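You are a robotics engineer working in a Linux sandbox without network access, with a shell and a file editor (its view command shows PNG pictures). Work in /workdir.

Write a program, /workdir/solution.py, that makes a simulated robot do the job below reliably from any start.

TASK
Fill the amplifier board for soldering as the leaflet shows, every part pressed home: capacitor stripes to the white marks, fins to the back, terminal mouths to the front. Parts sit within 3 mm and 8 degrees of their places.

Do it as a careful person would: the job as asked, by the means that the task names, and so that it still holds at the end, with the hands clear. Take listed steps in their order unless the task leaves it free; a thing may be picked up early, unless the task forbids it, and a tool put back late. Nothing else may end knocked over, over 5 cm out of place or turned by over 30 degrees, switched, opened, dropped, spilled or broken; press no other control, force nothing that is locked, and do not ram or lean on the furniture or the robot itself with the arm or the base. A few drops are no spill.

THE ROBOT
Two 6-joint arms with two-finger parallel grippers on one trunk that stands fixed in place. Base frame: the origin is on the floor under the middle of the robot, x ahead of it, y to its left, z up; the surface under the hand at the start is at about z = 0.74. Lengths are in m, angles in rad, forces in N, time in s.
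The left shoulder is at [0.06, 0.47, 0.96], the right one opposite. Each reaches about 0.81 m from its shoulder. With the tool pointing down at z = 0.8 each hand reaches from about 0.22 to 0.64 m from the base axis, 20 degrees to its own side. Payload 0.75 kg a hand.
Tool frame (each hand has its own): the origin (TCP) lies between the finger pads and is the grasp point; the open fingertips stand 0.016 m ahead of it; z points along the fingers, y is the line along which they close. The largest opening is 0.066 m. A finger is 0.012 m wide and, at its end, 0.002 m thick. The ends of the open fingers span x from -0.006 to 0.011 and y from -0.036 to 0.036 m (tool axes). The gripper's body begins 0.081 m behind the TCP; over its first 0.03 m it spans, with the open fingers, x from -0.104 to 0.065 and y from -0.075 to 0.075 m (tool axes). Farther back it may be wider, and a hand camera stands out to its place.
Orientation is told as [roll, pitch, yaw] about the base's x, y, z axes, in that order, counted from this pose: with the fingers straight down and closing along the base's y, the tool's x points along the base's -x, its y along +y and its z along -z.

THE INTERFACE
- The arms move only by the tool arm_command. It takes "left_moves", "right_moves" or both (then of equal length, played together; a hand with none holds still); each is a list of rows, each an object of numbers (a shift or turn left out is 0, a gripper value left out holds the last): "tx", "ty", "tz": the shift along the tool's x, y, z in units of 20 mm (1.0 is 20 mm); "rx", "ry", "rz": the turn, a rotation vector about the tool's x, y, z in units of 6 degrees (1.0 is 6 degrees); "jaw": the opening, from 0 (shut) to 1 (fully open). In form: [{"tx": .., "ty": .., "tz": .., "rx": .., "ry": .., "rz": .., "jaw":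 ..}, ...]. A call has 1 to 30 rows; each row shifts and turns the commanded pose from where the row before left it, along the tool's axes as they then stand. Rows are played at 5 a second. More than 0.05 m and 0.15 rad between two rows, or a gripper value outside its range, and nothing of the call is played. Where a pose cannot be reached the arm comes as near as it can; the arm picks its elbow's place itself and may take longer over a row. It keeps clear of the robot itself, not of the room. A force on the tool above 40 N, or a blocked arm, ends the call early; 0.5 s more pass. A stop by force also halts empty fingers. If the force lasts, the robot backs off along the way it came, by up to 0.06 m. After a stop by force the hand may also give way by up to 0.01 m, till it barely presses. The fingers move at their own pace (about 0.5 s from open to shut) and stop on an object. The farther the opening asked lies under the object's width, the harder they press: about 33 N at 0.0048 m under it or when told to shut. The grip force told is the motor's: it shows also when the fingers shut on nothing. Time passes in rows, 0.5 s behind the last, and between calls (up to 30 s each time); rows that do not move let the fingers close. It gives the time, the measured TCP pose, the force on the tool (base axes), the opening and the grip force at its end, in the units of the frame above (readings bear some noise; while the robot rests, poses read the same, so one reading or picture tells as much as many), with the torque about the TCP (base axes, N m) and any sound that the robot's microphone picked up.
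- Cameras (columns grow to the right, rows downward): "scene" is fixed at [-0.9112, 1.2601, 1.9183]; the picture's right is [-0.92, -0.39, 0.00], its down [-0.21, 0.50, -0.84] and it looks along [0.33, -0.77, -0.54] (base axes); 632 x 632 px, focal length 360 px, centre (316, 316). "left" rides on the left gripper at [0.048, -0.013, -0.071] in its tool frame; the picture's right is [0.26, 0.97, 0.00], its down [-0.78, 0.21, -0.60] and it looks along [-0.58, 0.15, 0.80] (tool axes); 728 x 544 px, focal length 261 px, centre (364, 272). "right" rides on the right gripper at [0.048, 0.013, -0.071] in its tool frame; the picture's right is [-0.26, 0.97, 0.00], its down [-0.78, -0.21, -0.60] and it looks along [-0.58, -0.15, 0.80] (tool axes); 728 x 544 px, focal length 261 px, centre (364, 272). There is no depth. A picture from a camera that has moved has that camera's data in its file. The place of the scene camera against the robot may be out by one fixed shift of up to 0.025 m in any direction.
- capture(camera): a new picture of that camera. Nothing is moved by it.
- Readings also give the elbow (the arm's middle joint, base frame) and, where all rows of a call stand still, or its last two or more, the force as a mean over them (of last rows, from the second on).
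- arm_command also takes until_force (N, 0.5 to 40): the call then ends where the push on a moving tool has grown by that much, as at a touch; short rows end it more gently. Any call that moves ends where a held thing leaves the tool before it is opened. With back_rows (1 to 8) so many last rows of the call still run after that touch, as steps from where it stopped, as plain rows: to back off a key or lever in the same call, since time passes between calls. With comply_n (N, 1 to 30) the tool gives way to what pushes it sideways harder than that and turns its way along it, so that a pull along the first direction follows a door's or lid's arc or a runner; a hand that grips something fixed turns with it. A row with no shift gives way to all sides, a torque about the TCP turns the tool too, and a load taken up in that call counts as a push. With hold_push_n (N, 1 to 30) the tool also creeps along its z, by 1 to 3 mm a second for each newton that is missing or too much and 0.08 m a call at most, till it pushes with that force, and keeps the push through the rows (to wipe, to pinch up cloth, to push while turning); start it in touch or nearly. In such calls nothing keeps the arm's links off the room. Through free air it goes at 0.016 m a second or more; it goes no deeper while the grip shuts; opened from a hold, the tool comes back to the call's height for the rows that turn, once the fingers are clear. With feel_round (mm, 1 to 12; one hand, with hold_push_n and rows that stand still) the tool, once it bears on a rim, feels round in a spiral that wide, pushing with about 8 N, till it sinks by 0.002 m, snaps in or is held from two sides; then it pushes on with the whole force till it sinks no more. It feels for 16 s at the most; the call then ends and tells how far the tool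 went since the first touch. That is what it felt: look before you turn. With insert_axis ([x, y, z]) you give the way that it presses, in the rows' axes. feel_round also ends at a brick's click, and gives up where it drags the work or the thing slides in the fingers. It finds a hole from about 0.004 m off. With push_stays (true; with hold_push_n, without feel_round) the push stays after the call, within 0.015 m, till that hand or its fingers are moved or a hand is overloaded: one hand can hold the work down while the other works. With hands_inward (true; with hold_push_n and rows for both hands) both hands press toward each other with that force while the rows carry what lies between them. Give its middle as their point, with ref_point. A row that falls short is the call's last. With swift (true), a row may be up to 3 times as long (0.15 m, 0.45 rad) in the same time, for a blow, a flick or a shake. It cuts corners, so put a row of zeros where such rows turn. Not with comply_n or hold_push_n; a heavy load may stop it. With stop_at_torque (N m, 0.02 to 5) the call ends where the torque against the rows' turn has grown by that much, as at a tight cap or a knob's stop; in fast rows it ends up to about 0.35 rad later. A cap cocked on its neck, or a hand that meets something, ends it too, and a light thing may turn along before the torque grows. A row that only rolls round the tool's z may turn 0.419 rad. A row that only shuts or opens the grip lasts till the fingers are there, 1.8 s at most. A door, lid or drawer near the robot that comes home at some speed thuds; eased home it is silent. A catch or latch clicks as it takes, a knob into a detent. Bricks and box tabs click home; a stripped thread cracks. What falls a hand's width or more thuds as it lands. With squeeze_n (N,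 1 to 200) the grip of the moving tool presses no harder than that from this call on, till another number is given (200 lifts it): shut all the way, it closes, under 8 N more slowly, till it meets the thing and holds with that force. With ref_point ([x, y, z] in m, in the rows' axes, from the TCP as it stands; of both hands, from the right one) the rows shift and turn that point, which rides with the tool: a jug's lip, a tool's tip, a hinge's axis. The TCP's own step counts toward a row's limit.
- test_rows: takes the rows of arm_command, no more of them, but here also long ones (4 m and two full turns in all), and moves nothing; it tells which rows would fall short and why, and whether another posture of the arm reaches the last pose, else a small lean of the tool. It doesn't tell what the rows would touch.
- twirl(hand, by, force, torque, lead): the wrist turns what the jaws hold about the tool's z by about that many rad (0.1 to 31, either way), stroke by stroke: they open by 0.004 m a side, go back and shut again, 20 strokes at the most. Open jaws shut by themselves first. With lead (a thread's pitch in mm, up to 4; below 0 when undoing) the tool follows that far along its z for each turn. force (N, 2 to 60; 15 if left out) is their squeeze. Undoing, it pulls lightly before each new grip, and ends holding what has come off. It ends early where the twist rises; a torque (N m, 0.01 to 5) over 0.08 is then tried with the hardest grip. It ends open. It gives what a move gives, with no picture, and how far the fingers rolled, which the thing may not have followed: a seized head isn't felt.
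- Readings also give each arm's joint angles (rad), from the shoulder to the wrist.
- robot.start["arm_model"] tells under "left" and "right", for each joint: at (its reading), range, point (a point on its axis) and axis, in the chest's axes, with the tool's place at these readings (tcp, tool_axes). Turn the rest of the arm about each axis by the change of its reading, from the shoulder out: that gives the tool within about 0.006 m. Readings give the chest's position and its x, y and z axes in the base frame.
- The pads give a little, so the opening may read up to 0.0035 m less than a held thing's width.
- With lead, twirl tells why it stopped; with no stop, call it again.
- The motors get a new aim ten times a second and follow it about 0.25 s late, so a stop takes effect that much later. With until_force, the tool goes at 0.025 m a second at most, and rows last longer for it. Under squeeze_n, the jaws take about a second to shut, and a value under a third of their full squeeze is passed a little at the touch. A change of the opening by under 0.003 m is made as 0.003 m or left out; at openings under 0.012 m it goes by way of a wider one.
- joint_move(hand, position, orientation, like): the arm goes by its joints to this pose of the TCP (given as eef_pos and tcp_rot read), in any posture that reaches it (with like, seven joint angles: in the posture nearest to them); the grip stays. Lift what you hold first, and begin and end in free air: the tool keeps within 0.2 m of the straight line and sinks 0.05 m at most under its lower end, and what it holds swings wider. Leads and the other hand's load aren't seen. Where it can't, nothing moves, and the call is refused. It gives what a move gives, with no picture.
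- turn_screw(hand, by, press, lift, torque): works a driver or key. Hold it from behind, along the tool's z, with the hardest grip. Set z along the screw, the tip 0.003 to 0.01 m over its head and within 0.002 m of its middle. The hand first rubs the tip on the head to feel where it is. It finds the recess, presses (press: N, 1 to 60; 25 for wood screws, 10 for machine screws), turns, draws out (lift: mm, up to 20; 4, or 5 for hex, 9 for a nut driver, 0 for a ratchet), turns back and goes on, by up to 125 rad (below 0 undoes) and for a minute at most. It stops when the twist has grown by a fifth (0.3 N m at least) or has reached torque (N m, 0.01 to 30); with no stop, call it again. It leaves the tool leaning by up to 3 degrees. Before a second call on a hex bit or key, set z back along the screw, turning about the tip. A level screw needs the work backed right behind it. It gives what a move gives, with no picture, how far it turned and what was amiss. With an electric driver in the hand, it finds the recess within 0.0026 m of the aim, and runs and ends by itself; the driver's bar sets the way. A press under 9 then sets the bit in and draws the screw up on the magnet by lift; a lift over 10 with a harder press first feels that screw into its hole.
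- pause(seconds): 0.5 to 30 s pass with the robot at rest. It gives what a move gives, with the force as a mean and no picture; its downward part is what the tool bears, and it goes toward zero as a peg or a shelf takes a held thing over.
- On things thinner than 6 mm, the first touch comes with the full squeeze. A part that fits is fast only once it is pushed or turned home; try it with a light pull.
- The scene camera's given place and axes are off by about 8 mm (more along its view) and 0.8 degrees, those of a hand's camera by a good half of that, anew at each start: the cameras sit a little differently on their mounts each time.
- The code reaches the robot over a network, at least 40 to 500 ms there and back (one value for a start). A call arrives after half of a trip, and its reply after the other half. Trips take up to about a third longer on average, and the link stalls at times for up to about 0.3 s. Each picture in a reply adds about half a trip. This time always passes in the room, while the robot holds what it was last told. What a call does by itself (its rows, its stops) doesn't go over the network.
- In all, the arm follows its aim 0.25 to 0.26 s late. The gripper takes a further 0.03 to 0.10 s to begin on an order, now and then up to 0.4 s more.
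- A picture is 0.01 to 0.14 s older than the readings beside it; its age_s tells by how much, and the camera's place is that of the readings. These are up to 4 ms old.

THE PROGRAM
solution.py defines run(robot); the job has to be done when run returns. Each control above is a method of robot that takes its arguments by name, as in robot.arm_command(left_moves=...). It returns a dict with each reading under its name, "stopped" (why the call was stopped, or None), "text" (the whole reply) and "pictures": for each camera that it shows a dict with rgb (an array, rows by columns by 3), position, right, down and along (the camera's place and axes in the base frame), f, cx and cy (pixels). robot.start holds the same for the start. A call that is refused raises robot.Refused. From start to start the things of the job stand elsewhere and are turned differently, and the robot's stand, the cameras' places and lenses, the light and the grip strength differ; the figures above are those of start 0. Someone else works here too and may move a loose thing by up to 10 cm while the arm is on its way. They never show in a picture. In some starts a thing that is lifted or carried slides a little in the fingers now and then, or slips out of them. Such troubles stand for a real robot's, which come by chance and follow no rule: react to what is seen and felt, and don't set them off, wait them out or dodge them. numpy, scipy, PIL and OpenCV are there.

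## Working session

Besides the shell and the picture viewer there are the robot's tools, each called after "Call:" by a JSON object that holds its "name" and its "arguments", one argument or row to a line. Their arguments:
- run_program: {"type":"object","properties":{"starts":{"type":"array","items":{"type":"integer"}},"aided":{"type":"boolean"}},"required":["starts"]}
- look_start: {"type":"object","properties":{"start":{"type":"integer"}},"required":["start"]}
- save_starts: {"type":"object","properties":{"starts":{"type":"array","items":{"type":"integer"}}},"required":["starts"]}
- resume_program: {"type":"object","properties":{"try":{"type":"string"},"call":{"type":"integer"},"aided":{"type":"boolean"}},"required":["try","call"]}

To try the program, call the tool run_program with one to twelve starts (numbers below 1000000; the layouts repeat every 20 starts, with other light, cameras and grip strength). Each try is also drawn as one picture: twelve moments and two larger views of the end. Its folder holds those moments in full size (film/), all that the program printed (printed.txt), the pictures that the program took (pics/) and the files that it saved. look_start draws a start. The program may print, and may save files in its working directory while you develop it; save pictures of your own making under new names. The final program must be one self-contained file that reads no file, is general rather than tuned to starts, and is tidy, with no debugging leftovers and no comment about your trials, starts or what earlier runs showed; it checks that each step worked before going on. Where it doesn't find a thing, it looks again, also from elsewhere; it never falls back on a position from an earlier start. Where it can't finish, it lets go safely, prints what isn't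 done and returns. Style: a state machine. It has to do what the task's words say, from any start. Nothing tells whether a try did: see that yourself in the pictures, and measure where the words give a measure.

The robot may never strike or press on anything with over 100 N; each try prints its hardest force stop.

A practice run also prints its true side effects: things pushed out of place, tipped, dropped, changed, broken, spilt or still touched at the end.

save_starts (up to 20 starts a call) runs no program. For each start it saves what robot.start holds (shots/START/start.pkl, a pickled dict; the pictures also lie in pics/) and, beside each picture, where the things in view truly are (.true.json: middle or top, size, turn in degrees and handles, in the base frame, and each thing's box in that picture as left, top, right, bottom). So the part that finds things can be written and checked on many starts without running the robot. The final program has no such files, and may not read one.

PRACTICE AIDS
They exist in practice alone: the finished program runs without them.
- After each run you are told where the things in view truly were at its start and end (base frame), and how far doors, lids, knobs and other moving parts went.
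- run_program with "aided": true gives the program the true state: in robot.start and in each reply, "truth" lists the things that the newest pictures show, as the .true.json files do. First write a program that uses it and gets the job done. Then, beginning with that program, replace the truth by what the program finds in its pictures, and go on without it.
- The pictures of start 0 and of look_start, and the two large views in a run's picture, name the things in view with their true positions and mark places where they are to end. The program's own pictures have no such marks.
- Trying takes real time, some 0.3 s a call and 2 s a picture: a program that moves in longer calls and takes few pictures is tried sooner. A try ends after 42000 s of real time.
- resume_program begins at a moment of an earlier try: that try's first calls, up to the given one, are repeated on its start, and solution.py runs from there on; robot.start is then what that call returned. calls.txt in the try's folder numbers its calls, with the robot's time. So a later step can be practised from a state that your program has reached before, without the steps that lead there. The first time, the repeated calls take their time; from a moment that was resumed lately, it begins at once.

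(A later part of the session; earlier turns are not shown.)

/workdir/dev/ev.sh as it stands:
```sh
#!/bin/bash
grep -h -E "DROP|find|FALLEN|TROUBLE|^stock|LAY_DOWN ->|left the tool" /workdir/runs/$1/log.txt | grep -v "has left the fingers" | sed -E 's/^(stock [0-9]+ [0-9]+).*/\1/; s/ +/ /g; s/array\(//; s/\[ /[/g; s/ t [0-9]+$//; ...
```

Call:
{"name": "run_program", "arguments": {
  "starts": [308,309,310,311,312,313,314,315,316,317,318,319],
  "aided": true
}}

```text
start 308: the program ran to its end; ended at 1613 s after 1178 calls; force stops 0; side effects: none; picture: runs/029_start308/film.png
truly, at the start (base frame, m): big capacitor middle [0.64, 0.21, 0.782], turned -90.0 degrees; big capacitor middle [0.64, 0.35, 0.782], turned 90.0 degrees; medium capacitor middle [0.565, 0.21, 0.777], turned -90.0 degrees; medium capacitor middle [0.64, -0.35, 0.777], turned -90.0 degrees; slim capacitor middle [0.49, 0.28, 0.773], turned 90.0 degrees; cement resistor middle [0.49, 0.21, 0.774], turned -90.0 degrees; cement resistor middle [0.565, 0.28, 0.774], turned -90.0 degrees; cement resistor middle [0.49, -0.28, 0.774], turned -90.0 degrees; cement resistor middle [0.565, -0.35, 0.774], turned -90.0 degrees; copper coil middle [0.565, 0.35, 0.772], turned -90.0 degrees; copper coil middle [0.565, -0.21, 0.772], turned -90.0 degrees; finned transistor middle [0.645, 0.28, 0.777], turned -90.0 degrees; finned transistor middle [0.645, -0.21, 0.777], turned -90.0 degrees; speaker relay middle [0.64, -0.28, 0.774], turned 90.0 degrees; bridge rectifier middle [0.49, 0.35, 0.772], turned -90.0 degrees; terminal block middle [0.49, -0.21, 0.771], turned -90.0 degrees
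truly, at the end (base frame, m): big capacitor middle [0.618, 0.072, 0.81], turned -92.0 degrees; big capacitor middle [0.62, 0.118, 0.81], turned -92.0 degrees; medium capacitor middle [0.53, 0.026, 0.805], turned -92.0 degrees; medium capacitor middle [0.616, 0.028, 0.805], turned -92.0 degrees; slim capacitor middle [0.574, 0.07, 0.801], turned -92.0 degrees; slim capacitor middle [0.529, -0.007, 0.801], turned -92.0 degrees; cement resistor middle [0.572, 0.004, 0.802], turned -92.0 degrees; cement resistor middle [0.573, 0.035, 0.802], turned -92.0 degrees; cement resistor middle [0.571, -0.058, 0.802], turned -92.0 degrees; cement resistor middle [0.571, -0.027, 0.802], turned -92.0 degrees; copper coil middle [0.528, -0.038, 0.8], turned -92.0 degrees; copper coil middle [0.569, -0.101, 0.799], turned -92.0 degrees; finned transistor middle [0.618, -0.015, 0.805], turned -92.0 degrees; finned transistor middle [0.617, -0.058, 0.804], turned -92.0 degrees; bridge rectifier middle [0.576, 0.117, 0.799], turned -92.0 degrees; terminal block middle [0.527, -0.074, 0.798], turned -92.0 degrees
insert: the fuse doesn't go in
All parts are pressed home.
calls 1178 time 2792

start 309: the program ran to its end; ended at 1317 s after 1106 calls; force stops 0; side effects: none; picture: runs/029_start309/film.png
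truly, at the start (base frame, m): big capacitor middle [0.64, 0.21, 0.782], turned -90.0 degrees; big capacitor middle [0.64, 0.35, 0.782], turned 90.0 degrees; medium capacitor middle [0.565, 0.21, 0.777], turned -90.0 degrees; medium capacitor middle [0.64, -0.35, 0.777], turned -90.0 degrees; slim capacitor middle [0.49, 0.28, 0.773], turned 90.0 degrees; cement resistor middle [0.49, 0.21, 0.774], turned -90.0 degrees; cement resistor middle [0.565, 0.28, 0.774], turned -90.0 degrees; cement resistor middle [0.49, -0.28, 0.774], turned -90.0 degrees; cement resistor middle [0.565, -0.35, 0.774], turned -90.0 degrees; copper coil middle [0.565, 0.35, 0.772], turned -90.0 degrees; copper coil middle [0.565, -0.21, 0.772], turned -90.0 degrees; finned transistor middle [0.645, 0.28, 0.777], turned -90.0 degrees; finned transistor middle [0.645, -0.21, 0.777], turned -90.0 degrees; speaker relay middle [0.64, -0.28, 0.774], turned 90.0 degrees; bridge rectifier middle [0.49, 0.35, 0.772], turned -90.0 degrees; terminal block middle [0.49, -0.21, 0.771], turned -90.0 degrees
truly, at the end (base frame, m): big capacitor middle [0.616, 0.067, 0.81], turned -91.0 degrees; big capacitor middle [0.616, 0.115, 0.81], turned -91.0 degrees; medium capacitor middle [0.615, 0.026, 0.805], turned -91.0 degrees; medium capacitor middle [0.529, 0.02, 0.805], turned -91.0 degrees; slim capacitor middle [0.573, 0.065, 0.801], turned -91.0 degrees; slim capacitor middle [0.529, -0.013, 0.801], turned -91.0 degrees; cement resistor middle [0.572, 0.03, 0.802], turned -91.0 degrees; cement resistor middle [0.572, -0.001, 0.802], turned -91.0 degrees; cement resistor middle [0.571, -0.063, 0.802], turned -91.0 degrees; cement resistor middle [0.571, -0.032, 0.802], turned -91.0 degrees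; copper coil middle [0.528, -0.044, 0.799], turned -91.0 degrees; copper coil middle [0.57, -0.107, 0.799], turned -91.0 degrees; finned transistor middle [0.618, -0.019, 0.805], turned -91.0 degrees; finned transistor middle [0.617, -0.063, 0.805], turned -91.0 degrees; speaker relay middle [0.613, -0.111, 0.801], turned -91.0 degrees; bridge rectifier middle [0.573, 0.112, 0.799], turned -91.0 degrees
insert: the medium capacitor doesn't go in
All parts are pressed home.
calls 1106 time 2315

start 310: the program ran to its end; ended at 1488 s after 1067 calls; force stops 0; side effects: none; picture: runs/029_start310/film.png
truly, at the start (base frame, m): big capacitor middle [0.64, 0.21, 0.782], turned -90.0 degrees; big capacitor middle [0.64, 0.35, 0.782], turned 90.0 degrees; medium capacitor middle [0.565, 0.21, 0.777], turned -90.0 degrees; medium capacitor middle [0.64, -0.35, 0.777], turned -90.0 degrees; slim capacitor middle [0.49, 0.28, 0.773], turned 90.0 degrees; cement resistor middle [0.49, 0.21, 0.774], turned -90.0 degrees; cement resistor middle [0.565, 0.28, 0.774], turned -90.0 degrees; cement resistor middle [0.49, -0.28, 0.774], turned -90.0 degrees; copper coil middle [0.565, 0.35, 0.772], turned -90.0 degrees; copper coil middle [0.565, -0.21, 0.772], turned -90.0 degrees; finned transistor middle [0.645, 0.28, 0.777], turned -90.0 degrees; finned transistor middle [0.645, -0.21, 0.777], turned -90.0 degrees; speaker relay middle [0.64, -0.28, 0.774], turned 90.0 degrees; bridge rectifier middle [0.49, 0.35, 0.772], turned -90.0 degrees; terminal block middle [0.49, -0.21, 0.771], turned -90.0 degrees; terminal block middle [0.565, -0.28, 0.771], turned 90.0 degrees
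truly, at the end (base frame, m): big capacitor middle [0.615, 0.067, 0.81], turned -90.0 degrees; big capacitor middle [0.615, 0.113, 0.81], turned -90.0 degrees; medium capacitor middle [0.615, 0.023, 0.805], turned -90.0 degrees; medium capacitor middle [0.529, 0.019, 0.805], turned -90.0 degrees; slim capacitor middle [0.572, 0.063, 0.801], turned -90.0 degrees; slim capacitor middle [0.529, -0.015, 0.801], turned -90.0 degrees; cement resistor middle [0.572, -0.002, 0.802], turned -90.0 degrees; cement resistor middle [0.572, 0.029, 0.802], turned -90.0 degrees; cement resistor middle [0.572, -0.034, 0.802], turned -90.0 degrees; copper coil middle [0.529, -0.046, 0.799], turned -90.0 degrees; copper coil middle [0.572, -0.108, 0.799], turned -90.0 degrees; finned transistor middle [0.619, -0.019, 0.804], turned -90.0 degrees; finned transistor middle [0.619, -0.063, 0.805], turned -90.0 degrees; bridge rectifier middle [0.572, 0.111, 0.799], turned -90.0 degrees; terminal block middle [0.529, -0.081, 0.798], turned -90.0 degrees; terminal block middle [0.529, -0.117, 0.798], turned -90.0 degrees
carry: the tray or the board isn't where it was
approach: the tray or the board isn't where it was
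carry: the resistor is held so that the hand has no room at its seat
All parts are pressed home.
calls 1067 time 2393

start 311: the program ran to its end; ended at 2476 s after 1741 calls; force stops 0; side effects: none; picture: runs/029_start311/film.png
truly, at the start (base frame, m): big capacitor middle [0.64, 0.21, 0.782], turned -90.0 degrees; big capacitor middle [0.64, 0.35, 0.782], turned 90.0 degrees; medium capacitor middle [0.565, 0.21, 0.777], turned -90.0 degrees; medium capacitor middle [0.64, -0.35, 0.777], turned -90.0 degrees; slim capacitor middle [0.49, 0.28, 0.773], turned 90.0 degrees; cement resistor middle [0.49, 0.21, 0.774], turned -90.0 degrees; cement resistor middle [0.565, 0.28, 0.774], turned -90.0 degrees; cement resistor middle [0.49, -0.28, 0.774], turned -90.0 degrees; copper coil middle [0.565, 0.35, 0.772], turned -90.0 degrees; copper coil middle [0.565, -0.21, 0.772], turned -90.0 degrees; finned transistor middle [0.645, 0.28, 0.777], turned -90.0 degrees; finned transistor middle [0.645, -0.21, 0.777], turned -90.0 degrees; speaker relay middle [0.64, -0.28, 0.774], turned 90.0 degrees; bridge rectifier middle [0.49, 0.35, 0.772], turned -90.0 degrees; terminal block middle [0.49, -0.21, 0.771], turned -90.0 degrees; terminal block middle [0.565, -0.28, 0.771], turned 90.0 degrees
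truly, at the end (base frame, m): big capacitor middle [0.615, 0.067, 0.81], turned -90.0 degrees; big capacitor middle [0.615, 0.114, 0.81], turned -90.0 degrees; medium capacitor middle [0.614, 0.024, 0.805], turned -90.0 degrees; medium capacitor middle [0.7, -0.624, 0.749], turned 100.0 degrees; slim capacitor middle [0.572, 0.063, 0.801], turned -90.0 degrees; slim capacitor middle [0.528, -0.014, 0.801], turned -90.0 degrees; cement resistor middle [0.571, -0.002, 0.802], turned -90.0 degrees; cement resistor middle [0.572, 0.03, 0.802], turned -90.0 degrees; cement resistor middle [0.571, -0.033, 0.802], turned -90.0 degrees; cement resistor middle [0.571, -0.064, 0.802], turned -90.0 degrees; copper coil middle [0.528, -0.045, 0.8], turned -90.0 degrees; copper coil middle [0.571, -0.107, 0.799], turned -90.0 degrees; finned transistor middle [0.617, -0.063, 0.805], turned -90.0 degrees; finned transistor middle [0.618, -0.019, 0.805], turned -90.0 degrees; bridge rectifier middle [0.572, 0.112, 0.799], turned -90.0 degrees; terminal block middle [0.528, -0.081, 0.798], turned -90.0 degrees
truly, parts that move: door lever turns from 0 (shut) to 40 (open) degrees: -0 at the start, -0 to -0 on the way, -0 at the end
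carry: the arm was stopped on its way
insert: a pose is out of reach
insert: the transistor isn't seen between the fingers
Not pressed home: medium capacitor.
calls 1741 time 3185

start 312: the program ran to its end; ended at 1392 s after 1073 calls; force stops 0; side effects: none; picture: runs/029_start312/film.png
truly, at the start (base frame, m): big capacitor middle [0.64, 0.21, 0.782], turned -90.0 degrees; big capacitor middle [0.64, 0.35, 0.782], turned 90.0 degrees; medium capacitor middle [0.565, 0.21, 0.777], turned -90.0 degrees; medium capacitor middle [0.64, -0.35, 0.777], turned -90.0 degrees; slim capacitor middle [0.49, 0.28, 0.773], turned 90.0 degrees; cement resistor middle [0.49, 0.21, 0.774], turned -90.0 degrees; cement resistor middle [0.565, 0.28, 0.774], turned -90.0 degrees; cement resistor middle [0.49, -0.28, 0.774], turned -90.0 degrees; copper coil middle [0.565, 0.35, 0.772], turned -90.0 degrees; copper coil middle [0.565, -0.21, 0.772], turned -90.0 degrees; finned transistor middle [0.645, 0.28, 0.777], turned -90.0 degrees; finned transistor middle [0.645, -0.21, 0.777], turned -90.0 degrees; speaker relay middle [0.64, -0.28, 0.774], turned 90.0 degrees; bridge rectifier middle [0.49, 0.35, 0.772], turned -90.0 degrees; terminal block middle [0.49, -0.21, 0.771], turned -90.0 degrees; terminal block middle [0.565, -0.28, 0.771], turned 90.0 degrees
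truly, at the end (base frame, m): big capacitor middle [0.615, 0.068, 0.809], turned -90.0 degrees; big capacitor middle [0.615, 0.115, 0.81], turned -90.0 degrees; medium capacitor middle [0.615, 0.024, 0.805], turned -90.0 degrees; medium capacitor middle [0.529, 0.019, 0.805], turned -90.0 degrees; slim capacitor middle [0.572, 0.064, 0.801], turned -90.0 degrees; slim capacitor middle [0.529, -0.013, 0.801], turned -90.0 degrees; cement resistor middle [0.572, 0.03, 0.802], turned -90.0 degrees; cement resistor middle [0.572, -0.001, 0.802], turned -90.0 degrees; cement resistor middle [0.571, -0.032, 0.802], turned -90.0 degrees; cement resistor middle [0.571, -0.063, 0.802], turned -90.0 degrees; copper coil middle [0.528, -0.045, 0.799], turned -90.0 degrees; copper coil middle [0.571, -0.106, 0.799], turned -90.0 degrees; finned transistor middle [0.618, -0.018, 0.805], turned -90.0 degrees; finned transistor middle [0.618, -0.062, 0.805], turned -90.0 degrees; bridge rectifier middle [0.572, 0.112, 0.799], turned -90.0 degrees; terminal block middle [0.528, -0.08, 0.798], turned -90.0 degrees
carry: the tray or the board isn't where it was
approach: the resistor isn't where it was
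search: the tray or the board isn't where it was
insert: the medium capacitor is held so that the hand has no room at its seat
All parts are pressed home.
calls 1073 time 2190

start 313: the program ran to its end; ended at 1314 s after 965 calls; force stops 0; side effects: none; picture: runs/029_start313/film.png
truly, at the start (base frame, m): big capacitor middle [0.64, 0.21, 0.782], turned -90.0 degrees; big capacitor middle [0.64, 0.35, 0.782], turned 90.0 degrees; medium capacitor middle [0.565, 0.21, 0.777], turned -90.0 degrees; medium capacitor middle [0.64, -0.35, 0.777], turned -90.0 degrees; slim capacitor middle [0.49, 0.28, 0.773], turned 90.0 degrees; cement resistor middle [0.49, 0.21, 0.774], turned -90.0 degrees; cement resistor middle [0.565, 0.28, 0.774], turned -90.0 degrees; cement resistor middle [0.49, -0.28, 0.774], turned -90.0 degrees; cement resistor middle [0.565, -0.35, 0.774], turned -90.0 degrees; copper coil middle [0.565, 0.35, 0.772], turned -90.0 degrees; copper coil middle [0.565, -0.21, 0.772], turned -90.0 degrees; finned transistor middle [0.645, 0.28, 0.777], turned -90.0 degrees; finned transistor middle [0.645, -0.21, 0.777], turned -90.0 degrees; speaker relay middle [0.64, -0.28, 0.774], turned 90.0 degrees; terminal block middle [0.49, -0.21, 0.771], turned -90.0 degrees; terminal block middle [0.565, -0.28, 0.771], turned 90.0 degrees
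truly, at the end (base frame, m): big capacitor middle [0.614, 0.068, 0.81], turned -90.0 degrees; big capacitor middle [0.614, 0.116, 0.81], turned -90.0 degrees; medium capacitor middle [0.613, 0.024, 0.805], turned -90.0 degrees; medium capacitor middle [0.527, 0.021, 0.805], turned -90.0 degrees; slim capacitor middle [0.571, 0.065, 0.801], turned -90.0 degrees; slim capacitor middle [0.527, -0.012, 0.801], turned -90.0 degrees; cement resistor middle [0.57, -0.001, 0.802], turned -90.0 degrees; cement resistor middle [0.571, 0.031, 0.802], turned -90.0 degrees; cement resistor middle [0.57, -0.032, 0.802], turned -90.0 degrees; cement resistor middle [0.57, -0.063, 0.802], turned -90.0 degrees; copper coil middle [0.527, -0.044, 0.799], turned -90.0 degrees; copper coil middle [0.57, -0.105, 0.799], turned -90.0 degrees; finned transistor middle [0.617, -0.018, 0.805], turned -90.0 degrees; finned transistor middle [0.617, -0.062, 0.805], turned -90.0 degrees; bridge rectifier middle [0.571, 0.113, 0.799], turned -90.0 degrees; terminal block middle [0.527, -0.079, 0.798], turned -90.0 degrees
All parts are pressed home.
calls 965 time 2207

start 314: the program ran to its end; ended at 1314 s after 1037 calls; force stops 0; side effects: none; picture: runs/029_start314/film.png
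truly, at the start (base frame, m): big capacitor middle [0.64, 0.21, 0.782], turned -90.0 degrees; big capacitor middle [0.64, 0.35, 0.782], turned 90.0 degrees; medium capacitor middle [0.565, 0.21, 0.777], turned -90.0 degrees; slim capacitor middle [0.49, 0.28, 0.773], turned 90.0 degrees; cement resistor middle [0.49, 0.21, 0.774], turned -90.0 degrees; cement resistor middle [0.565, 0.28, 0.774], turned -90.0 degrees; cement resistor middle [0.49, -0.28, 0.774], turned -90.0 degrees; copper coil middle [0.565, 0.35, 0.772], turned -90.0 degrees; copper coil middle [0.565, -0.21, 0.772], turned -90.0 degrees; finned transistor middle [0.645, 0.28, 0.777], turned -90.0 degrees; finned transistor middle [0.645, -0.21, 0.777], turned -90.0 degrees; speaker relay middle [0.64, -0.28, 0.774], turned 90.0 degrees; bridge rectifier middle [0.49, 0.35, 0.772], turned -90.0 degrees; terminal block middle [0.49, -0.21, 0.771], turned -90.0 degrees; terminal block middle [0.565, -0.28, 0.771], turned 90.0 degrees; cartridge fuse middle [0.459, 0.045, 0.764], turned -90.0 degrees
truly, at the end (base frame, m): big capacitor middle [0.615, 0.066, 0.81], turned -90.0 degrees; big capacitor middle [0.616, 0.113, 0.81], turned -90.0 degrees; medium capacitor middle [0.529, 0.018, 0.805], turned -90.0 degrees; medium capacitor middle [0.615, 0.023, 0.805], turned -90.0 degrees; slim capacitor middle [0.572, 0.063, 0.801], turned -90.0 degrees; slim capacitor middle [0.529, -0.015, 0.801], turned -90.0 degrees; cement resistor middle [0.572, -0.002, 0.802], turned -90.0 degrees; cement resistor middle [0.572, 0.029, 0.802], turned -90.0 degrees; cement resistor middle [0.572, -0.034, 0.802], turned -90.0 degrees; cement resistor middle [0.571, -0.065, 0.802], turned -90.0 degrees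; copper coil middle [0.529, -0.046, 0.799], turned -90.0 degrees; copper coil middle [0.571, -0.108, 0.799], turned -90.0 degrees; finned transistor middle [0.618, -0.02, 0.805], turned -90.0 degrees; finned transistor middle [0.618, -0.064, 0.805], turned -90.0 degrees; bridge rectifier middle [0.573, 0.111, 0.799], turned -90.0 degrees; terminal block middle [0.528, -0.082, 0.798], turned -90.0 degrees
carry: the tray or the board isn't where it was
approach: the tray or the board isn't where it was
All parts are pressed home.
calls 1037 time 2118

start 315: the program ran to its end; ended at 1293 s after 958 calls; force stops 0; side effects: none; picture: runs/029_start315/film.png
truly, at the start (base frame, m): big capacitor middle [0.64, 0.21, 0.782], turned -90.0 degrees; big capacitor middle [0.64, 0.35, 0.782], turned 90.0 degrees; medium capacitor middle [0.565, 0.21, 0.777], turned -90.0 degrees; medium capacitor middle [0.64, -0.35, 0.777], turned -90.0 degrees; slim capacitor middle [0.49, 0.28, 0.773], turned 90.0 degrees; slim capacitor middle [0.49, -0.35, 0.773], turned -90.0 degrees; cement resistor middle [0.49, 0.21, 0.774], turned -90.0 degrees; cement resistor middle [0.565, 0.28, 0.774], turned -90.0 degrees; cement resistor middle [0.49, -0.28, 0.774], turned -90.0 degrees; copper coil middle [0.565, 0.35, 0.772], turned -90.0 degrees; copper coil middle [0.565, -0.21, 0.772], turned -90.0 degrees; finned transistor middle [0.645, 0.28, 0.777], turned -90.0 degrees; finned transistor middle [0.645, -0.21, 0.777], turned -90.0 degrees; speaker relay middle [0.64, -0.28, 0.774], turned 90.0 degrees; bridge rectifier middle [0.49, 0.35, 0.772], turned -90.0 degrees; terminal block middle [0.49, -0.21, 0.771], turned -90.0 degrees
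truly, at the end (base frame, m): big capacitor middle [0.615, 0.068, 0.81], turned -90.0 degrees; big capacitor middle [0.615, 0.114, 0.81], turned -91.0 degrees; medium capacitor middle [0.614, 0.024, 0.805], turned -90.0 degrees; medium capacitor middle [0.528, 0.02, 0.805], turned -90.0 degrees; slim capacitor middle [0.572, 0.064, 0.801], turned -90.0 degrees; slim capacitor middle [0.528, -0.013, 0.801], turned -90.0 degrees; cement resistor middle [0.571, -0.001, 0.802], turned -90.0 degrees; cement resistor middle [0.572, 0.03, 0.802], turned -90.0 degrees; cement resistor middle [0.571, -0.064, 0.802], turned -90.0 degrees; cement resistor middle [0.571, -0.033, 0.802], turned -90.0 degrees; copper coil middle [0.528, -0.044, 0.8], turned -90.0 degrees; copper coil middle [0.57, -0.107, 0.8], turned -90.0 degrees; finned transistor middle [0.617, -0.019, 0.805], turned -90.0 degrees; finned transistor middle [0.617, -0.063, 0.805], turned -90.0 degrees; speaker relay middle [0.613, -0.111, 0.801], turned -90.0 degrees; bridge rectifier middle [0.572, 0.112, 0.799], turned -90.0 degrees
All parts are pressed home.
calls 958 time 2196

start 316: the program ran to its end; ended at 1424 s after 956 calls; force stops 0; side effects: none; picture: runs/029_start316/film.png
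truly, at the start (base frame, m): big capacitor middle [0.64, 0.21, 0.782], turned -90.0 degrees; big capacitor middle [0.64, 0.35, 0.782], turned 90.0 degrees; medium capacitor middle [0.565, 0.21, 0.777], turned -90.0 degrees; medium capacitor middle [0.64, -0.35, 0.777], turned -90.0 degrees; slim capacitor middle [0.49, 0.28, 0.773], turned 90.0 degrees; cement resistor middle [0.49, 0.21, 0.774], turned -90.0 degrees; cement resistor middle [0.565, 0.28, 0.774], turned -90.0 degrees; cement resistor middle [0.49, -0.28, 0.774], turned -90.0 degrees; copper coil middle [0.565, 0.35, 0.772], turned -90.0 degrees; copper coil middle [0.565, -0.21, 0.772], turned -90.0 degrees; finned transistor middle [0.645, 0.28, 0.777], turned -90.0 degrees; finned transistor middle [0.645, -0.21, 0.777], turned -90.0 degrees; speaker relay middle [0.64, -0.28, 0.774], turned 90.0 degrees; bridge rectifier middle [0.49, 0.35, 0.772], turned -90.0 degrees; terminal block middle [0.49, -0.21, 0.771], turned -90.0 degrees; terminal block middle [0.565, -0.28, 0.771], turned 90.0 degrees
truly, at the end (base frame, m): big capacitor middle [0.615, 0.067, 0.81], turned -90.0 degrees; big capacitor middle [0.615, 0.114, 0.81], turned -90.0 degrees; medium capacitor middle [0.528, 0.02, 0.805], turned -90.0 degrees; medium capacitor middle [0.614, 0.024, 0.805], turned -90.0 degrees; slim capacitor middle [0.572, 0.063, 0.801], turned -90.0 degrees; slim capacitor middle [0.528, -0.013, 0.8], turned -90.0 degrees; cement resistor middle [0.571, -0.002, 0.802], turned -90.0 degrees; cement resistor middle [0.571, 0.029, 0.802], turned -90.0 degrees; cement resistor middle [0.571, -0.033, 0.802], turned -90.0 degrees; cement resistor middle [0.571, -0.064, 0.802], turned -90.0 degrees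; copper coil middle [0.528, -0.045, 0.799], turned -90.0 degrees; copper coil middle [0.57, -0.107, 0.799], turned -90.0 degrees; finned transistor middle [0.617, -0.019, 0.804], turned -90.0 degrees; finned transistor middle [0.617, -0.063, 0.805], turned -90.0 degrees; bridge rectifier middle [0.572, 0.112, 0.799], turned -90.0 degrees; terminal block middle [0.527, -0.081, 0.798], turned -90.0 degrees
All parts are pressed home.
calls 956 time 2318

start 317: the program ran to its end; ended at 2017 s after 1904 calls; force stops 1, the hardest at 40 N; side effects: none; picture: runs/029_start317/film.png
truly, at the start (base frame, m): big capacitor middle [0.64, 0.21, 0.782], turned -90.0 degrees; big capacitor middle [0.64, 0.35, 0.782], turned 90.0 degrees; medium capacitor middle [0.565, 0.21, 0.777], turned -90.0 degrees; medium capacitor middle [0.64, -0.35, 0.777], turned -90.0 degrees; slim capacitor middle [0.49, 0.28, 0.773], turned 90.0 degrees; cement resistor middle [0.49, 0.21, 0.774], turned -90.0 degrees; cement resistor middle [0.565, 0.28, 0.774], turned -90.0 degrees; copper coil middle [0.565, 0.35, 0.772], turned -90.0 degrees; copper coil middle [0.565, -0.21, 0.772], turned -90.0 degrees; finned transistor middle [0.645, 0.28, 0.777], turned -90.0 degrees; finned transistor middle [0.645, -0.21, 0.777], turned -90.0 degrees; speaker relay middle [0.64, -0.28, 0.774], turned 90.0 degrees; bridge rectifier middle [0.49, 0.35, 0.772], turned -90.0 degrees; terminal block middle [0.49, -0.21, 0.771], turned -90.0 degrees; terminal block middle [0.565, -0.28, 0.771], turned 90.0 degrees; cartridge fuse middle [0.459, 0.045, 0.764], turned -90.0 degrees
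truly, at the end (base frame, m): big capacitor middle [0.641, 0.21, 0.782], turned -90.0 degrees; big capacitor middle [0.641, 0.35, 0.782], turned 90.0 degrees; medium capacitor middle [0.616, 0.04, 0.805], turned -93.0 degrees; slim capacitor middle [0.575, 0.082, 0.801], turned -93.0 degrees; slim capacitor middle [0.528, 0.007, 0.801], turned -93.0 degrees; cement resistor middle [0.572, 0.017, 0.802], turned -93.0 degrees; cement resistor middle [0.574, 0.048, 0.802], turned -93.0 degrees; cement resistor middle [0.57, -0.014, 0.802], turned 87.0 degrees; cement resistor middle [0.568, -0.045, 0.802], turned -93.0 degrees; copper coil middle [0.526, -0.024, 0.799], turned -93.0 degrees; copper coil middle [0.566, -0.088, 0.799], turned -93.0 degrees; finned transistor middle [0.646, 0.28, 0.777], turned -90.0 degrees; speaker relay middle [0.608, -0.095, 0.801], turned -93.0 degrees; terminal block middle [0.524, -0.06, 0.798], turned -93.0 degrees; terminal block middle [0.522, -0.094, 0.798], turned -93.0 degrees
push: the fuse isn't home
push: the fuse isn't home
insert: the fuse doesn't go in
insert: the fuse doesn't go in
insert: the fuse doesn't go in
insert: the fuse doesn't go in
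insert: the hand can't be brought down where it is wanted
grasp: the fingers don't get down to the medium capacitor
grasp: the medium capacitor is held so that the hand has no room at its seat
Not pressed home: fuse, transistor, transistor, big capacitor, big capacitor.
calls 1904 time 3982

start 318: the program ran to its end; ended at 1346 s after 1020 calls; force stops 0; side effects: none; picture: runs/029_start318/film.png
truly, at the start (base frame, m): big capacitor middle [0.64, 0.21, 0.782], turned -90.0 degrees; big capacitor middle [0.64, 0.35, 0.782], turned 90.0 degrees; medium capacitor middle [0.565, 0.21, 0.777], turned -90.0 degrees; medium capacitor middle [0.64, -0.35, 0.777], turned -90.0 degrees; slim capacitor middle [0.49, 0.28, 0.773], turned 90.0 degrees; cement resistor middle [0.49, 0.21, 0.774], turned -90.0 degrees; cement resistor middle [0.565, 0.28, 0.774], turned -90.0 degrees; cement resistor middle [0.49, -0.28, 0.774], turned -90.0 degrees; cement resistor middle [0.565, -0.35, 0.774], turned -90.0 degrees; copper coil middle [0.565, 0.35, 0.772], turned -90.0 degrees; copper coil middle [0.565, -0.21, 0.772], turned -90.0 degrees; finned transistor middle [0.645, 0.28, 0.777], turned -90.0 degrees; finned transistor middle [0.645, -0.21, 0.777], turned -90.0 degrees; speaker relay middle [0.64, -0.28, 0.774], turned 90.0 degrees; bridge rectifier middle [0.49, 0.35, 0.772], turned -90.0 degrees; terminal block middle [0.49, -0.21, 0.771], turned -90.0 degrees
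truly, at the end (base frame, m): big capacitor middle [0.615, 0.066, 0.81], turned -90.0 degrees; big capacitor middle [0.615, 0.113, 0.81], turned -90.0 degrees; medium capacitor middle [0.615, 0.023, 0.805], turned -90.0 degrees; medium capacitor middle [0.529, 0.018, 0.805], turned -90.0 degrees; slim capacitor middle [0.572, 0.063, 0.801], turned -90.0 degrees; slim capacitor middle [0.529, -0.015, 0.801], turned -90.0 degrees; cement resistor middle [0.572, -0.002, 0.802], turned -90.0 degrees; cement resistor middle [0.572, 0.029, 0.802], turned -90.0 degrees; cement resistor middle [0.571, -0.065, 0.802], turned -90.0 degrees; copper coil middle [0.528, -0.046, 0.799], turned -90.0 degrees; copper coil middle [0.571, -0.108, 0.799], turned -90.0 degrees; finned transistor middle [0.618, -0.02, 0.805], turned -90.0 degrees; finned transistor middle [0.618, -0.064, 0.805], turned -90.0 degrees; bridge rectifier middle [0.572, 0.111, 0.799], turned -90.0 degrees; terminal block middle [0.528, -0.082, 0.798], turned -90.0 degrees; terminal block middle [0.528, -0.117, 0.798], turned -90.0 degrees
grasp: the medium capacitor is held so that the hand has no room at its seat
insert: the medium capacitor is held so that the hand has no room at its seat
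All parts are pressed home.
calls 1020 time 2249

start 319: the program ran to its end; ended at 1592 s after 1213 calls; force stops 0; side effects: none; picture: runs/029_start319/film.png
truly, at the start (base frame, m): big capacitor middle [0.64, 0.21, 0.782], turned -90.0 degrees; big capacitor middle [0.64, 0.35, 0.782], turned 90.0 degrees; medium capacitor middle [0.565, 0.21, 0.777], turned -90.0 degrees; medium capacitor middle [0.64, -0.35, 0.777], turned -90.0 degrees; slim capacitor middle [0.49, 0.28, 0.773], turned 90.0 degrees; cement resistor middle [0.49, 0.21, 0.774], turned -90.0 degrees; cement resistor middle [0.565, 0.28, 0.774], turned -90.0 degrees; cement resistor middle [0.49, -0.28, 0.774], turned -90.0 degrees; cement resistor middle [0.565, -0.35, 0.774], turned -90.0 degrees; copper coil middle [0.565, 0.35, 0.772], turned -90.0 degrees; copper coil middle [0.565, -0.21, 0.772], turned -90.0 degrees; finned transistor middle [0.645, 0.28, 0.777], turned -90.0 degrees; finned transistor middle [0.645, -0.21, 0.777], turned -90.0 degrees; speaker relay middle [0.64, -0.28, 0.774], turned 90.0 degrees; bridge rectifier middle [0.49, 0.35, 0.772], turned -90.0 degrees; terminal block middle [0.49, -0.21, 0.771], turned -90.0 degrees
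truly, at the end (base frame, m): big capacitor middle [0.614, 0.068, 0.81], turned -90.0 degrees; big capacitor middle [0.614, 0.115, 0.81], turned -90.0 degrees; medium capacitor middle [0.614, 0.025, 0.804], turned -90.0 degrees; medium capacitor middle [0.528, 0.02, 0.805], turned -90.0 degrees; slim capacitor middle [0.571, 0.064, 0.801], turned -90.0 degrees; slim capacitor middle [0.528, -0.013, 0.801], turned -90.0 degrees; cement resistor middle [0.571, -0.001, 0.802], turned -90.0 degrees; cement resistor middle [0.571, 0.03, 0.802], turned -90.0 degrees; cement resistor middle [0.571, -0.033, 0.802], turned -90.0 degrees; cement resistor middle [0.571, -0.063, 0.802], turned -90.0 degrees; copper coil middle [0.528, -0.044, 0.8], turned -90.0 degrees; copper coil middle [0.57, -0.106, 0.799], turned -90.0 degrees; finned transistor middle [0.617, -0.019, 0.805], turned -90.0 degrees; finned transistor middle [0.617, -0.062, 0.805], turned -90.0 degrees; bridge rectifier middle [0.571, 0.111, 0.799], turned -90.0 degrees; terminal block middle [0.528, -0.08, 0.798], turned -90.0 degrees
carry: the tray or the board isn't where it was
insert: the coil is held so that the hand has no room at its seat
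grasp: the coil is held so that the hand has no room at its seat
approach: the tray or the board isn't where it was
All parts are pressed home.
calls 1213 time 2547
```

```bash
cd /workdir/dev && cat lg2.py; ./py lg2.py 029_start317 '^fuse' 'appro|land|grasp v|carry v|inser v' | cut -c1-190 | head -60
```

```text
import re,sys,glob
# compact log: run, regex of errands
def lines(r):
    for l in open('/workdir/runs/%s/log.txt'%r):
        yield re.sub(r' \]',']',re.sub(r'\[ ','[',re.sub(' +',' ',l.rstrip())))
def short(l):
    m=re.match(r' (\w+) v(\d+) .*mv (\S+) fit (\S*) (\[.*?\]) (\[.*?\]) gap (\S+) ?(\(\[(\S+), (\S+)\], (\S+), (\S+), (\S+)\))?',l)
    if m:
        t='' if not m[8] else ' T %d,%d y%d t%s z%d'%(float(m[9])*1e3+.5,round(float(m[10])*1e3),float(m[11]),m[12],float(m[13])*1e3+.5)
        return ' %s%s %s %s%s%s'%(m[1][:3],m[2],max(m[4].split('/')),m[5],m[6],t)
    return l[:150]
if __name__=='__main__':
    on=False; skip=sys.argv[3] if len(sys.argv)>3 else 'appro|grasp v|carry|RECOVER ->'
    for l in lines(sys.argv[1]):
        if re.match('[a-z]',l): on=re.search(sys.argv[2],l) is not None
        if on and not re.match(' ?(%s)'%skip,l): print(short(l))
fuse [-43. 113.2] [-105.7 45.4] left hd -90 ln 6 h 5 -> board call 59 t 257
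 inse 5:0.8,0.1,3.2(9) 5:0.7,0.2,3.0(9) 5:0.6,0.1,2.9(11) 5:0.5,0.2,2.8(10) 10:0.4,-0.0,2.5(15) 14:0.3,-0.1,1.3(17) 18:0.4,-0.3,-0.2(18) 22:0.5,-0.4,-
 rel30 0.74 [-0.1 -0. 0.4][-1. -0.1 -0.2] T 530,114 y-90 t11 z795
fuse [-43. 62.2] [-105.7 -45.] left hd -90 ln 21 h 6 -> board call 95 t 339
 inse 5:0.6,0.5,1.2(10) 5:0.5,0.6,1.2(11) 5:0.4,0.5,1.2(12) 5:0.4,0.6,1.3(11) 10:0.2,0.1,1.2(15) 14:-0.1,0.0,0.7(20) 18:-0.5,0.2,0.3(22) 22:-0.7,0.1,-
 pre35 0.74 [0. -0.1 0.5][-0.1 -3.7 -0.1] T 530,66 y-90 t13 z795
 inse 5:0.5,0.2,3.2(6) 5:0.5,0.1,2.2(8) 5:0.6,0.1,2.2(9) 5:0.5,0.2,2.2(11) 10:0.2,0.1,1.9(14) 14:-0.2,0.1,1.6(19) 18:-0.5,0.2,1.1(25) 22:-0.6,0.5,0.5(
 pre37 0.82 [-1.3 -0.1 1.9][0.2 -8.6 0.5] T 529,68 y-90 t12 z795
 inse 5:0.4,-0.3,4.4(8) 5:0.4,-0.2,3.0(8) 5:0.4,-0.1,2.7(9) 5:0.2,-0.2,2.7(11) 10:0.3,0.1,2.2(15) 14:-0.0,-0.0,1.8(19) 18:-0.6,-0.3,1.4(23) 22:-0.8,-0
 pre39 0.82 [-0.9 -0. 1.4][-0. -9. -0.1] T 529,71 y-90 t13 z795
 inse 5:0.8,0.2,3.9(9) 5:0.7,0.1,3.3(11) 5:0.6,-0.0,3.2(10) 5:0.6,0.1,3.1(11) 10:0.3,0.1,2.7(14) 14:0.1,0.3,2.5(20) 18:-0.1,0.6,2.4(26) 22:-0.3,0.7,2.
 pre41 0.58 [-0.8 0.1 -0.2][0. 2.4 -0.] T 529,74 y-91 t11 z799
 released unsnapped
 rel42 0.69 [-0.2 0.2 -0.2][0. -0.2 -0.3] T 529,74 y-91 t11 z799
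 pus43 0.69 [-0.6 0.1 1.7][0.5 -0.6 0.4] T 529,74 y-91 t11 z799
 push hd -0 ln 15 h 16 5:0.3,-0.2,2.2(7) 10:-0.0,-0.5,1.7(15) 15:-1.4,-0.9,0.2(18) 15:-1.6,-0.7,0.1(21) 15:-1.8,-0.7,0.0(18) 15:-1.9,-0.6,-0.0(22) 19:
 pus44 0.70 [-0.5 -0.2 -0.7][0.9 -0.4 -2.9] T 529,74 y-91 t27 z794
 TROUBLE PUSH the fuse isn't home call 215
 RECOVER -> CHOOSE 217 home 1
 pus45 0.67 [0.1 -0.2 0.3][-0.5 0.1 0.1] T 529,74 y-91 t27 z794
 ! 231 ['stopped in row 2 (left hand): the force on the tool passed its limit at 40 N (the readings are from after the stop); the commanded pose is no
 push hd -0 ln 12 h 15 5:0.5,0.3,1.0(9) 10:0.5,0.4,0.9(15) 15:0.5,0.2,0.7(20) 19:0.3,0.3,0.4(25) 23:-0.0,0.1,0.2(29) 26:-0.6,0.2,-0.2(31)
 pus46 0.74 [-0.2 0. 0.1][0.4 -0.2 -0.] T 529,74 y-91 t34 z794
 TROUBLE PUSH the fuse isn't home call 234
 RECOVER -> CHOOSE 236 home 1
 PUSH -> CHOOSE 236 home 1
fuse [-43. 62.2] [-44.3 62.8] left hd -90 ln 18 h 6 -> board call 236 t 669
 inse 5:0.6,-0.0,4.0(7) 5:0.5,0.1,3.9(10) 5:0.3,-0.1,3.9(11) 10:0.3,0.1,3.9(13)
 pre51 0.56 [-0.5 0. -0.][0.1 -2.8 0.2] T 529,74 y-92 t31 z798
 inse 5:0.9,0.0,5.3(7) 5:0.9,-0.0,5.2(8) 5:1.0,0.1,5.1(10) 5:0.9,0.1,5.0(13) 10:0.7,0.2,5.0(15)
 pre53 0.59 [-0.2 -0.1 -0.5][0. -2.9 0.2] T 529,75 y-92 t33 z799
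 inse 5:0.8,0.2,6.2(7) 5:0.7,0.3,6.3(10) 5:0.6,0.3,6.3(10) 5:0.6,0.3,6.3(11) 10:0.3,0.4,6.3(16)
 pre55 0.63 [-0.5 -0.1 0.3][-0.2 -5.8 -0.2] T 529,75 y-92 t33 z799
 inse 5:0.6,0.7,6.3(8) 5:0.5,0.8,6.3(10) 5:0.4,0.8,6.3(10) 5:0.5,0.7,6.4(10) 10:0.2,0.8,6.5(14)
 pre57 0.62 [-0.5 -0.1 0.3][-0.1 -6.6 -0.1] T 530,76 y-91 t32 z799
 inse 5:1.0,-0.8,6.7(9) 5:0.9,-0.8,6.7(9) 5:0.8,-0.8,6.7(9) 5:0.8,-0.8,6.8(11) 10:0.7,-0.5,6.6(16)
 pre59 0.59 [-0.4 0. 0.3][0.6 -8. 1.] T 529,76 y-93 t32 z799
 inse 5:1.7,1.2,7.1(11) 5:1.4,1.5,7.1(10) 5:1.5,1.5,7.2(11) 5:1.2,1.4,7.3(11) 10:1.2,1.2,7.2(15)
 pre61 0.58 [-0.6 -0.3 0.5][-0.9 -8.6 -0.8] T 531,76 y-90 t33 z799
 TROUBLE INSERT the fuse doesn't go in call 371
 RECOVER -> CARRY 373 home 1
 set63 0.63 [0.1 -0. -0.3][-0.1 0. -0.1] T 462,47 y-90 t30 z772
 sink [-0.3 -1. 4.2]
 rel64 0.69 [0.1 -0.6 0.][0.2 0. -0.2] T 460,44 y-90 t34 z757
fuse [-43. 62.2] [-104.9 44.4] left hd -90 ln 15 h 6 -> board call 386 t 1022
 inse 5:1.0,0.9,3.9(9) 5:1.1,0.7,3.7(10) 5:1.0,0.6,3.8(9) 5:1.1,0.7,3.6(12) 10:1.2,0.3,3.1(13) 14:1.2,0.1,2.8(18) 18:0.8,0.2,2.7(24) 22:0.7,0.2,2.5(26
 pre69 0.57 [0. -0. -0.9][0.1 3.8 0.2] T 530,79 y-92 t33 z798
 inse 5:0.2,0.5,6.2(10) 10:0.0,0.3,5.6(16) 14:-0.1,0.3,5.3(21) 18:-0.0,0.3,5.2(24)
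 pre71 0.63 [-0.8 0.2 0.7][0. -3.2 -0.] T 530,81 y-92 t34 z799
 inse 5:0.4,-0.2,6.6(7) 5:0.2,-0.3,6.7(7) 10:0.3,-0.3,6.4(16)
 pre73 0.57 [-0.8 0.1 0.7][0.1 -6.8 0.1] T 529,82 y-92 t33 z799
 inse 5:0.6,0.6,6.6(12) 5:0.4,0.5,6.7(10) 5:0.3,0.5,6.9(10) 5:0.3,0.5,6.7(11) 10:0.0,0.6,6.7(15)
 pre75 0.60 [-0.1 -0.2 -0.5][-0. -7. 0.1] T 531,82 y-92 t35 z799
 inse 5:0.8,0.7,6.7(13) 5:0.5,0.5,6.7(8) 5:0.5,0.5,6.8(9) 5:0.4,0.6,6.8(11) 10:0.1,0.7,6.8(16)
 pre77 0.60 [0.3 -0.1 -1.1][-0.2 -6.8 -0.2] T 531,82 y-92 t34 z799
 inse 5:0.4,0.9,7.0(11) 5:0.4,0.9,7.0(9) 5:0.2,0.9,7.1(10) 10:-0.3,0.9,7.2(14)
 pre79 0.57 [-0.9 0.1 0.9][0.4 -8.8 0.6] T 531,83 y-93 t34 z799
 TROUBLE INSERT the fuse doesn't go in call 525
 RECOVER -> CARRY 527 home 1
 set81 0.60 [0.1 -0. -0.1][-0. 0.1 -0.] T 461,47 y-90 t32 z771
```

```bash
cd /workdir/dev && ./ev.sh 029_start311; grep -n -B6 -A3 "left the tool" ../runs/029_start311/log.txt | cut -c1-200
```

```text
stock 20 59
 ! 773 ['stopped in row 4 (right hand): the held thing left the tool; the commanded pose is now the measured one']
 T CARRY the arm was stopped on its way 773
 find medium [135 350 13] v141-146 None ([0.615, 0.024], -90, 2, 0.785)
 find medium [140 390 3.] v147-152 None ([0.615, 0.024], -90, 2, 0.785)
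 find medium [145 215 3.] v153-159 None ([0.615, 0.024], -90, 2, 0.785)
stock 19 889
 find medium [145 375 3.] v196-201 None ([0.615, 0.024], -90, 2, 0.785)
 find medium [-150 205 8.] v202-207 None ([0.615, 0.024], -90, 2, 0.785)
 find medium [-55 50 58] v208-213 None ([0.615, 0.024], -90, 2, 0.785)
stock 19 1000
 find medium [145 380 3.] v250-255 None ([0.615, 0.024], -90, 2, 0.785)
 find medium [-150 200 13] v256-261 None ([0.615, 0.024], -90, 2, 0.785)
 find medium [145 205 3.] v262-268 None ([0.615, 0.024], -90, 2, 0.785)
stock 19 1115
 find medium [140 375 8.] v305-310 None ([0.615, 0.024], -90, 2, 0.785)
 find medium [-55 50 58] v311-316 None ([0.615, 0.024], -90, 2, 0.785)
 find medium [-150 195 8.] v317-322 None ([0.615, 0.024], -90, 2, 0.785)
 T INSERT a pose is out of reach 1273
 T INSERT the transistor isn't seen between the fingers 1352
stock 19 1527
 find medium [145 375 3.] v414-419 None ([0.614, 0.024], -90, 2, 0.785)
 find medium [25 30 58] v420-426 None ([0.614, 0.024], -90, 2, 0.785)
 find medium [-150 190 3.] v427-432 None ([0.614, 0.024], -90, 2, 0.785)
stock 19 1642
 find medium [145 380 3.] v469-474 None ([0.614, 0.024], -90, 2, 0.785)
 find medium [25 30 58] v475-481 None ([0.614, 0.024], -90, 2, 0.785)
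 find medium [-150 200 8.] v482-487 None ([0.614, 0.024], -90, 2, 0.785)
147-     land [0.2 0.6 7.3] calls 17 2.1/1.1/0.6
148-     inse 5:-0.6,0.5,5.4(9) 10:-0.0,0.4,3.9(15) 14:-0.3,0.4,-0.7(17)S
149-   relea v116 0.79/0.81 mv 1.2 fit 0.62/0.52 [-0.   0.5  0.4] [1.2 0.7 0.2] gap 25.5 ([0.616, 0.024], -90.0, 2, 0.785)
150-medium capacitor [-43.  18.] [  75.1 -349.7] right hd 50 ln 30 h 17 -> board call 760 t 1561
151-   appro v117 0.62/0.78 mv 0.6 fit 0.69/0.55 [-0.  -0.2 -0. ] [-0.2  0.3 -0.4] gap 33.6 ([0.64, -0.35], -90.0, 0, 0.758)
152-   grasp v118 0.46/0.76 mv 0.4 fit 0.74/0.74/0.74/0.73/0.63/0.68/0.74/0.73/0.53/0.53/0.58/0.63 [-0.5 -0.1  1.2] [ 1.  -1.4  1.8] gap 16.4 ([0.637, -0.35], -92.0, 2, 0.78)
153:     ! 773 ['stopped in row 4 (right hand): the held thing left the tool; the commanded pose is now the measured one']
154-  TROUBLE CARRY the arm was stopped on its way call 773
155-   RECOVER -> CHOOSE 776 home 15
156-   find medium capacitor [135. 350.  13.] v141-146 None ([0.615, 0.024], -90.0, 2, 0.785)
```

```bash
cd /workdir/dev && sed -n 1,24p ../runs/029_start317/log.txt | cut -c1-230 | grep -v "appro\|grasp v"; cat t15.py; ./py t15.py "[('029_start317',i) for i in (34,35,37,39,41,42,44,46)]" "half=62,s=3.2,board=True"
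```

```text
    v0 0.89/0.79/0.58 mv 4.2 [-2.4  3.5  0.6]
stock 20 59 255 big 76,350f big 76,210 tran76,280 tran75,-210 medi0,210 rela76,-280f medi75,-350 slim-75,-350 term0,-280f coil0,-210 resi0,280 resi0,-350 term-75,-210 resi-75,-280 slim-75,280f rect-75,350 resi-75,210 coil0,350 fus
fuse [-43.  113.2] [-105.7   45.4] left hd -90 ln 6 h 5 -> board call 59 t 257
   carry v28 0.74/0.81 mv 0.2 fit 0.54/0.58 [ 0.1 -0.  -0.3] [-0.   0.1 -0. ] gap 8.6 ([0.533, 0.114], -90.0, 11, 0.834)
   inser v29 0.75/0.80 mv 0.2 fit 0.54/0.55 [-0.  0. -0.] [ 0.  -0.1  0. ] gap 8.6 ([0.531, 0.113], -90.0, 13, 0.806)
     land [ 0.1 -0.1  4.5] calls 5 2.1/0.1
     inse 5:0.8,0.1,3.2(9) 5:0.7,0.2,3.0(9) 5:0.6,0.1,2.9(11) 5:0.5,0.2,2.8(10) 10:0.4,-0.0,2.5(15) 14:0.3,-0.1,1.3(17) 18:0.4,-0.3,-0.2(18) 22:0.5,-0.4,-2.0(21)S
   relea v30 0.83/0.74 mv 1.7 fit 0.74 [-0.1 -0.   0.4] [-1.  -0.1 -0.2] gap 17.6 ([0.53, 0.114], -90.0, 11, 0.795)
fuse [-43.   62.2] [-105.7  -45. ] left hd -90 ln 21 h 6 -> board call 95 t 339
   carry v33 0.85/0.83 mv 0.2 fit 0.53/0.58 [ 0.2  0.  -0.3] [ 0.  -0.1 -0. ] gap 8.6 ([0.533, 0.066], -89.0, 12, 0.84)
   inser v34 0.81/0.82 mv 0.2 fit 0.55/0.60 [ 0.1 -0.  -0.2] [-0.   0.1 -0.1] gap 8.6 ([0.529, 0.063], -90.0, 13, 0.815)
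     land [ 0.2 -0.1  3.6] calls 11 1.3/0.3
     inse 5:0.6,0.5,1.2(10) 5:0.5,0.6,1.2(11) 5:0.4,0.5,1.2(12) 5:0.4,0.6,1.3(11) 10:0.2,0.1,1.2(15) 14:-0.1,0.0,0.7(20) 18:-0.5,0.2,0.3(22) 22:-0.7,0.1,-0.0(27)
   press v35 0.78/0.80 mv 2.5 fit 0.68/0.68/0.69/0.69/0.73/0.74/0.36/0.38/0.74/0.69/0.16/0.15 [ 0.  -0.1  0.5] [-0.1 -3.7 -0.1] gap 8.6 ([0.53, 0.066], -90.0, 13, 0.795)
   inser v36 0.81/0.82 mv 0.3 fit 0.46/0.55 [ 0.3  0.1 -0.5] [0.2 0.6 0.4] gap 8.6 ([0.527, 0.067], -91.0, 12, 0.811)
     land [0.3 0.1 4.2] calls 4 0.3
     inse 5:0.5,0.2,3.2(6) 5:0.5,0.1,2.2(8) 5:0.6,0.1,2.2(9) 5:0.5,0.2,2.2(11) 10:0.2,0.1,1.9(14) 14:-0.2,0.1,1.6(19) 18:-0.5,0.2,1.1(25) 22:-0.6,0.5,0.5(30)
   press v37 0.61/0.80 mv 2.2 fit 0.70/0.70/0.67/0.72/0.80/0.82/0.38/0.36/0.78/0.80/0.30/0.30 [-1.3 -0.1  1.9] [ 0.2 -8.6  0.5] gap 8.6 ([0.529, 0.068], -90.0, 12, 0.795)
   inser v38 0.81/0.82 mv 0.5 fit 0.42/0.58 [ 0.9 -0.1 -1.8] [-0.1  2.1 -0.1] gap 8.6 ([0.528, 0.07], -91.0, 13, 0.813)
     land [-0.1 -0.   4.1] calls 4 0.1
from xv import *
L=eval(sys.argv[1]); kw=eval('dict(%s)'%(sys.argv[2] if len(sys.argv)>2 else '')); cols=kw.pop('cols',3); ims=[]
for r,i in L:
    V,_=loadx(r); d=V[i]; P=None
    if kw.get('P')=='held': 
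        k2=dict(kw); k2['P']=[F[:3,3]+[0,0,.005] for n,F,h in d['parts'] if h][0]
    else: k2=kw
    ims.append(('%s %d %s'%(r[4:],i,d['tag']),zoom(d,**k2)))
mont(ims,cols=cols,rot=False)
```

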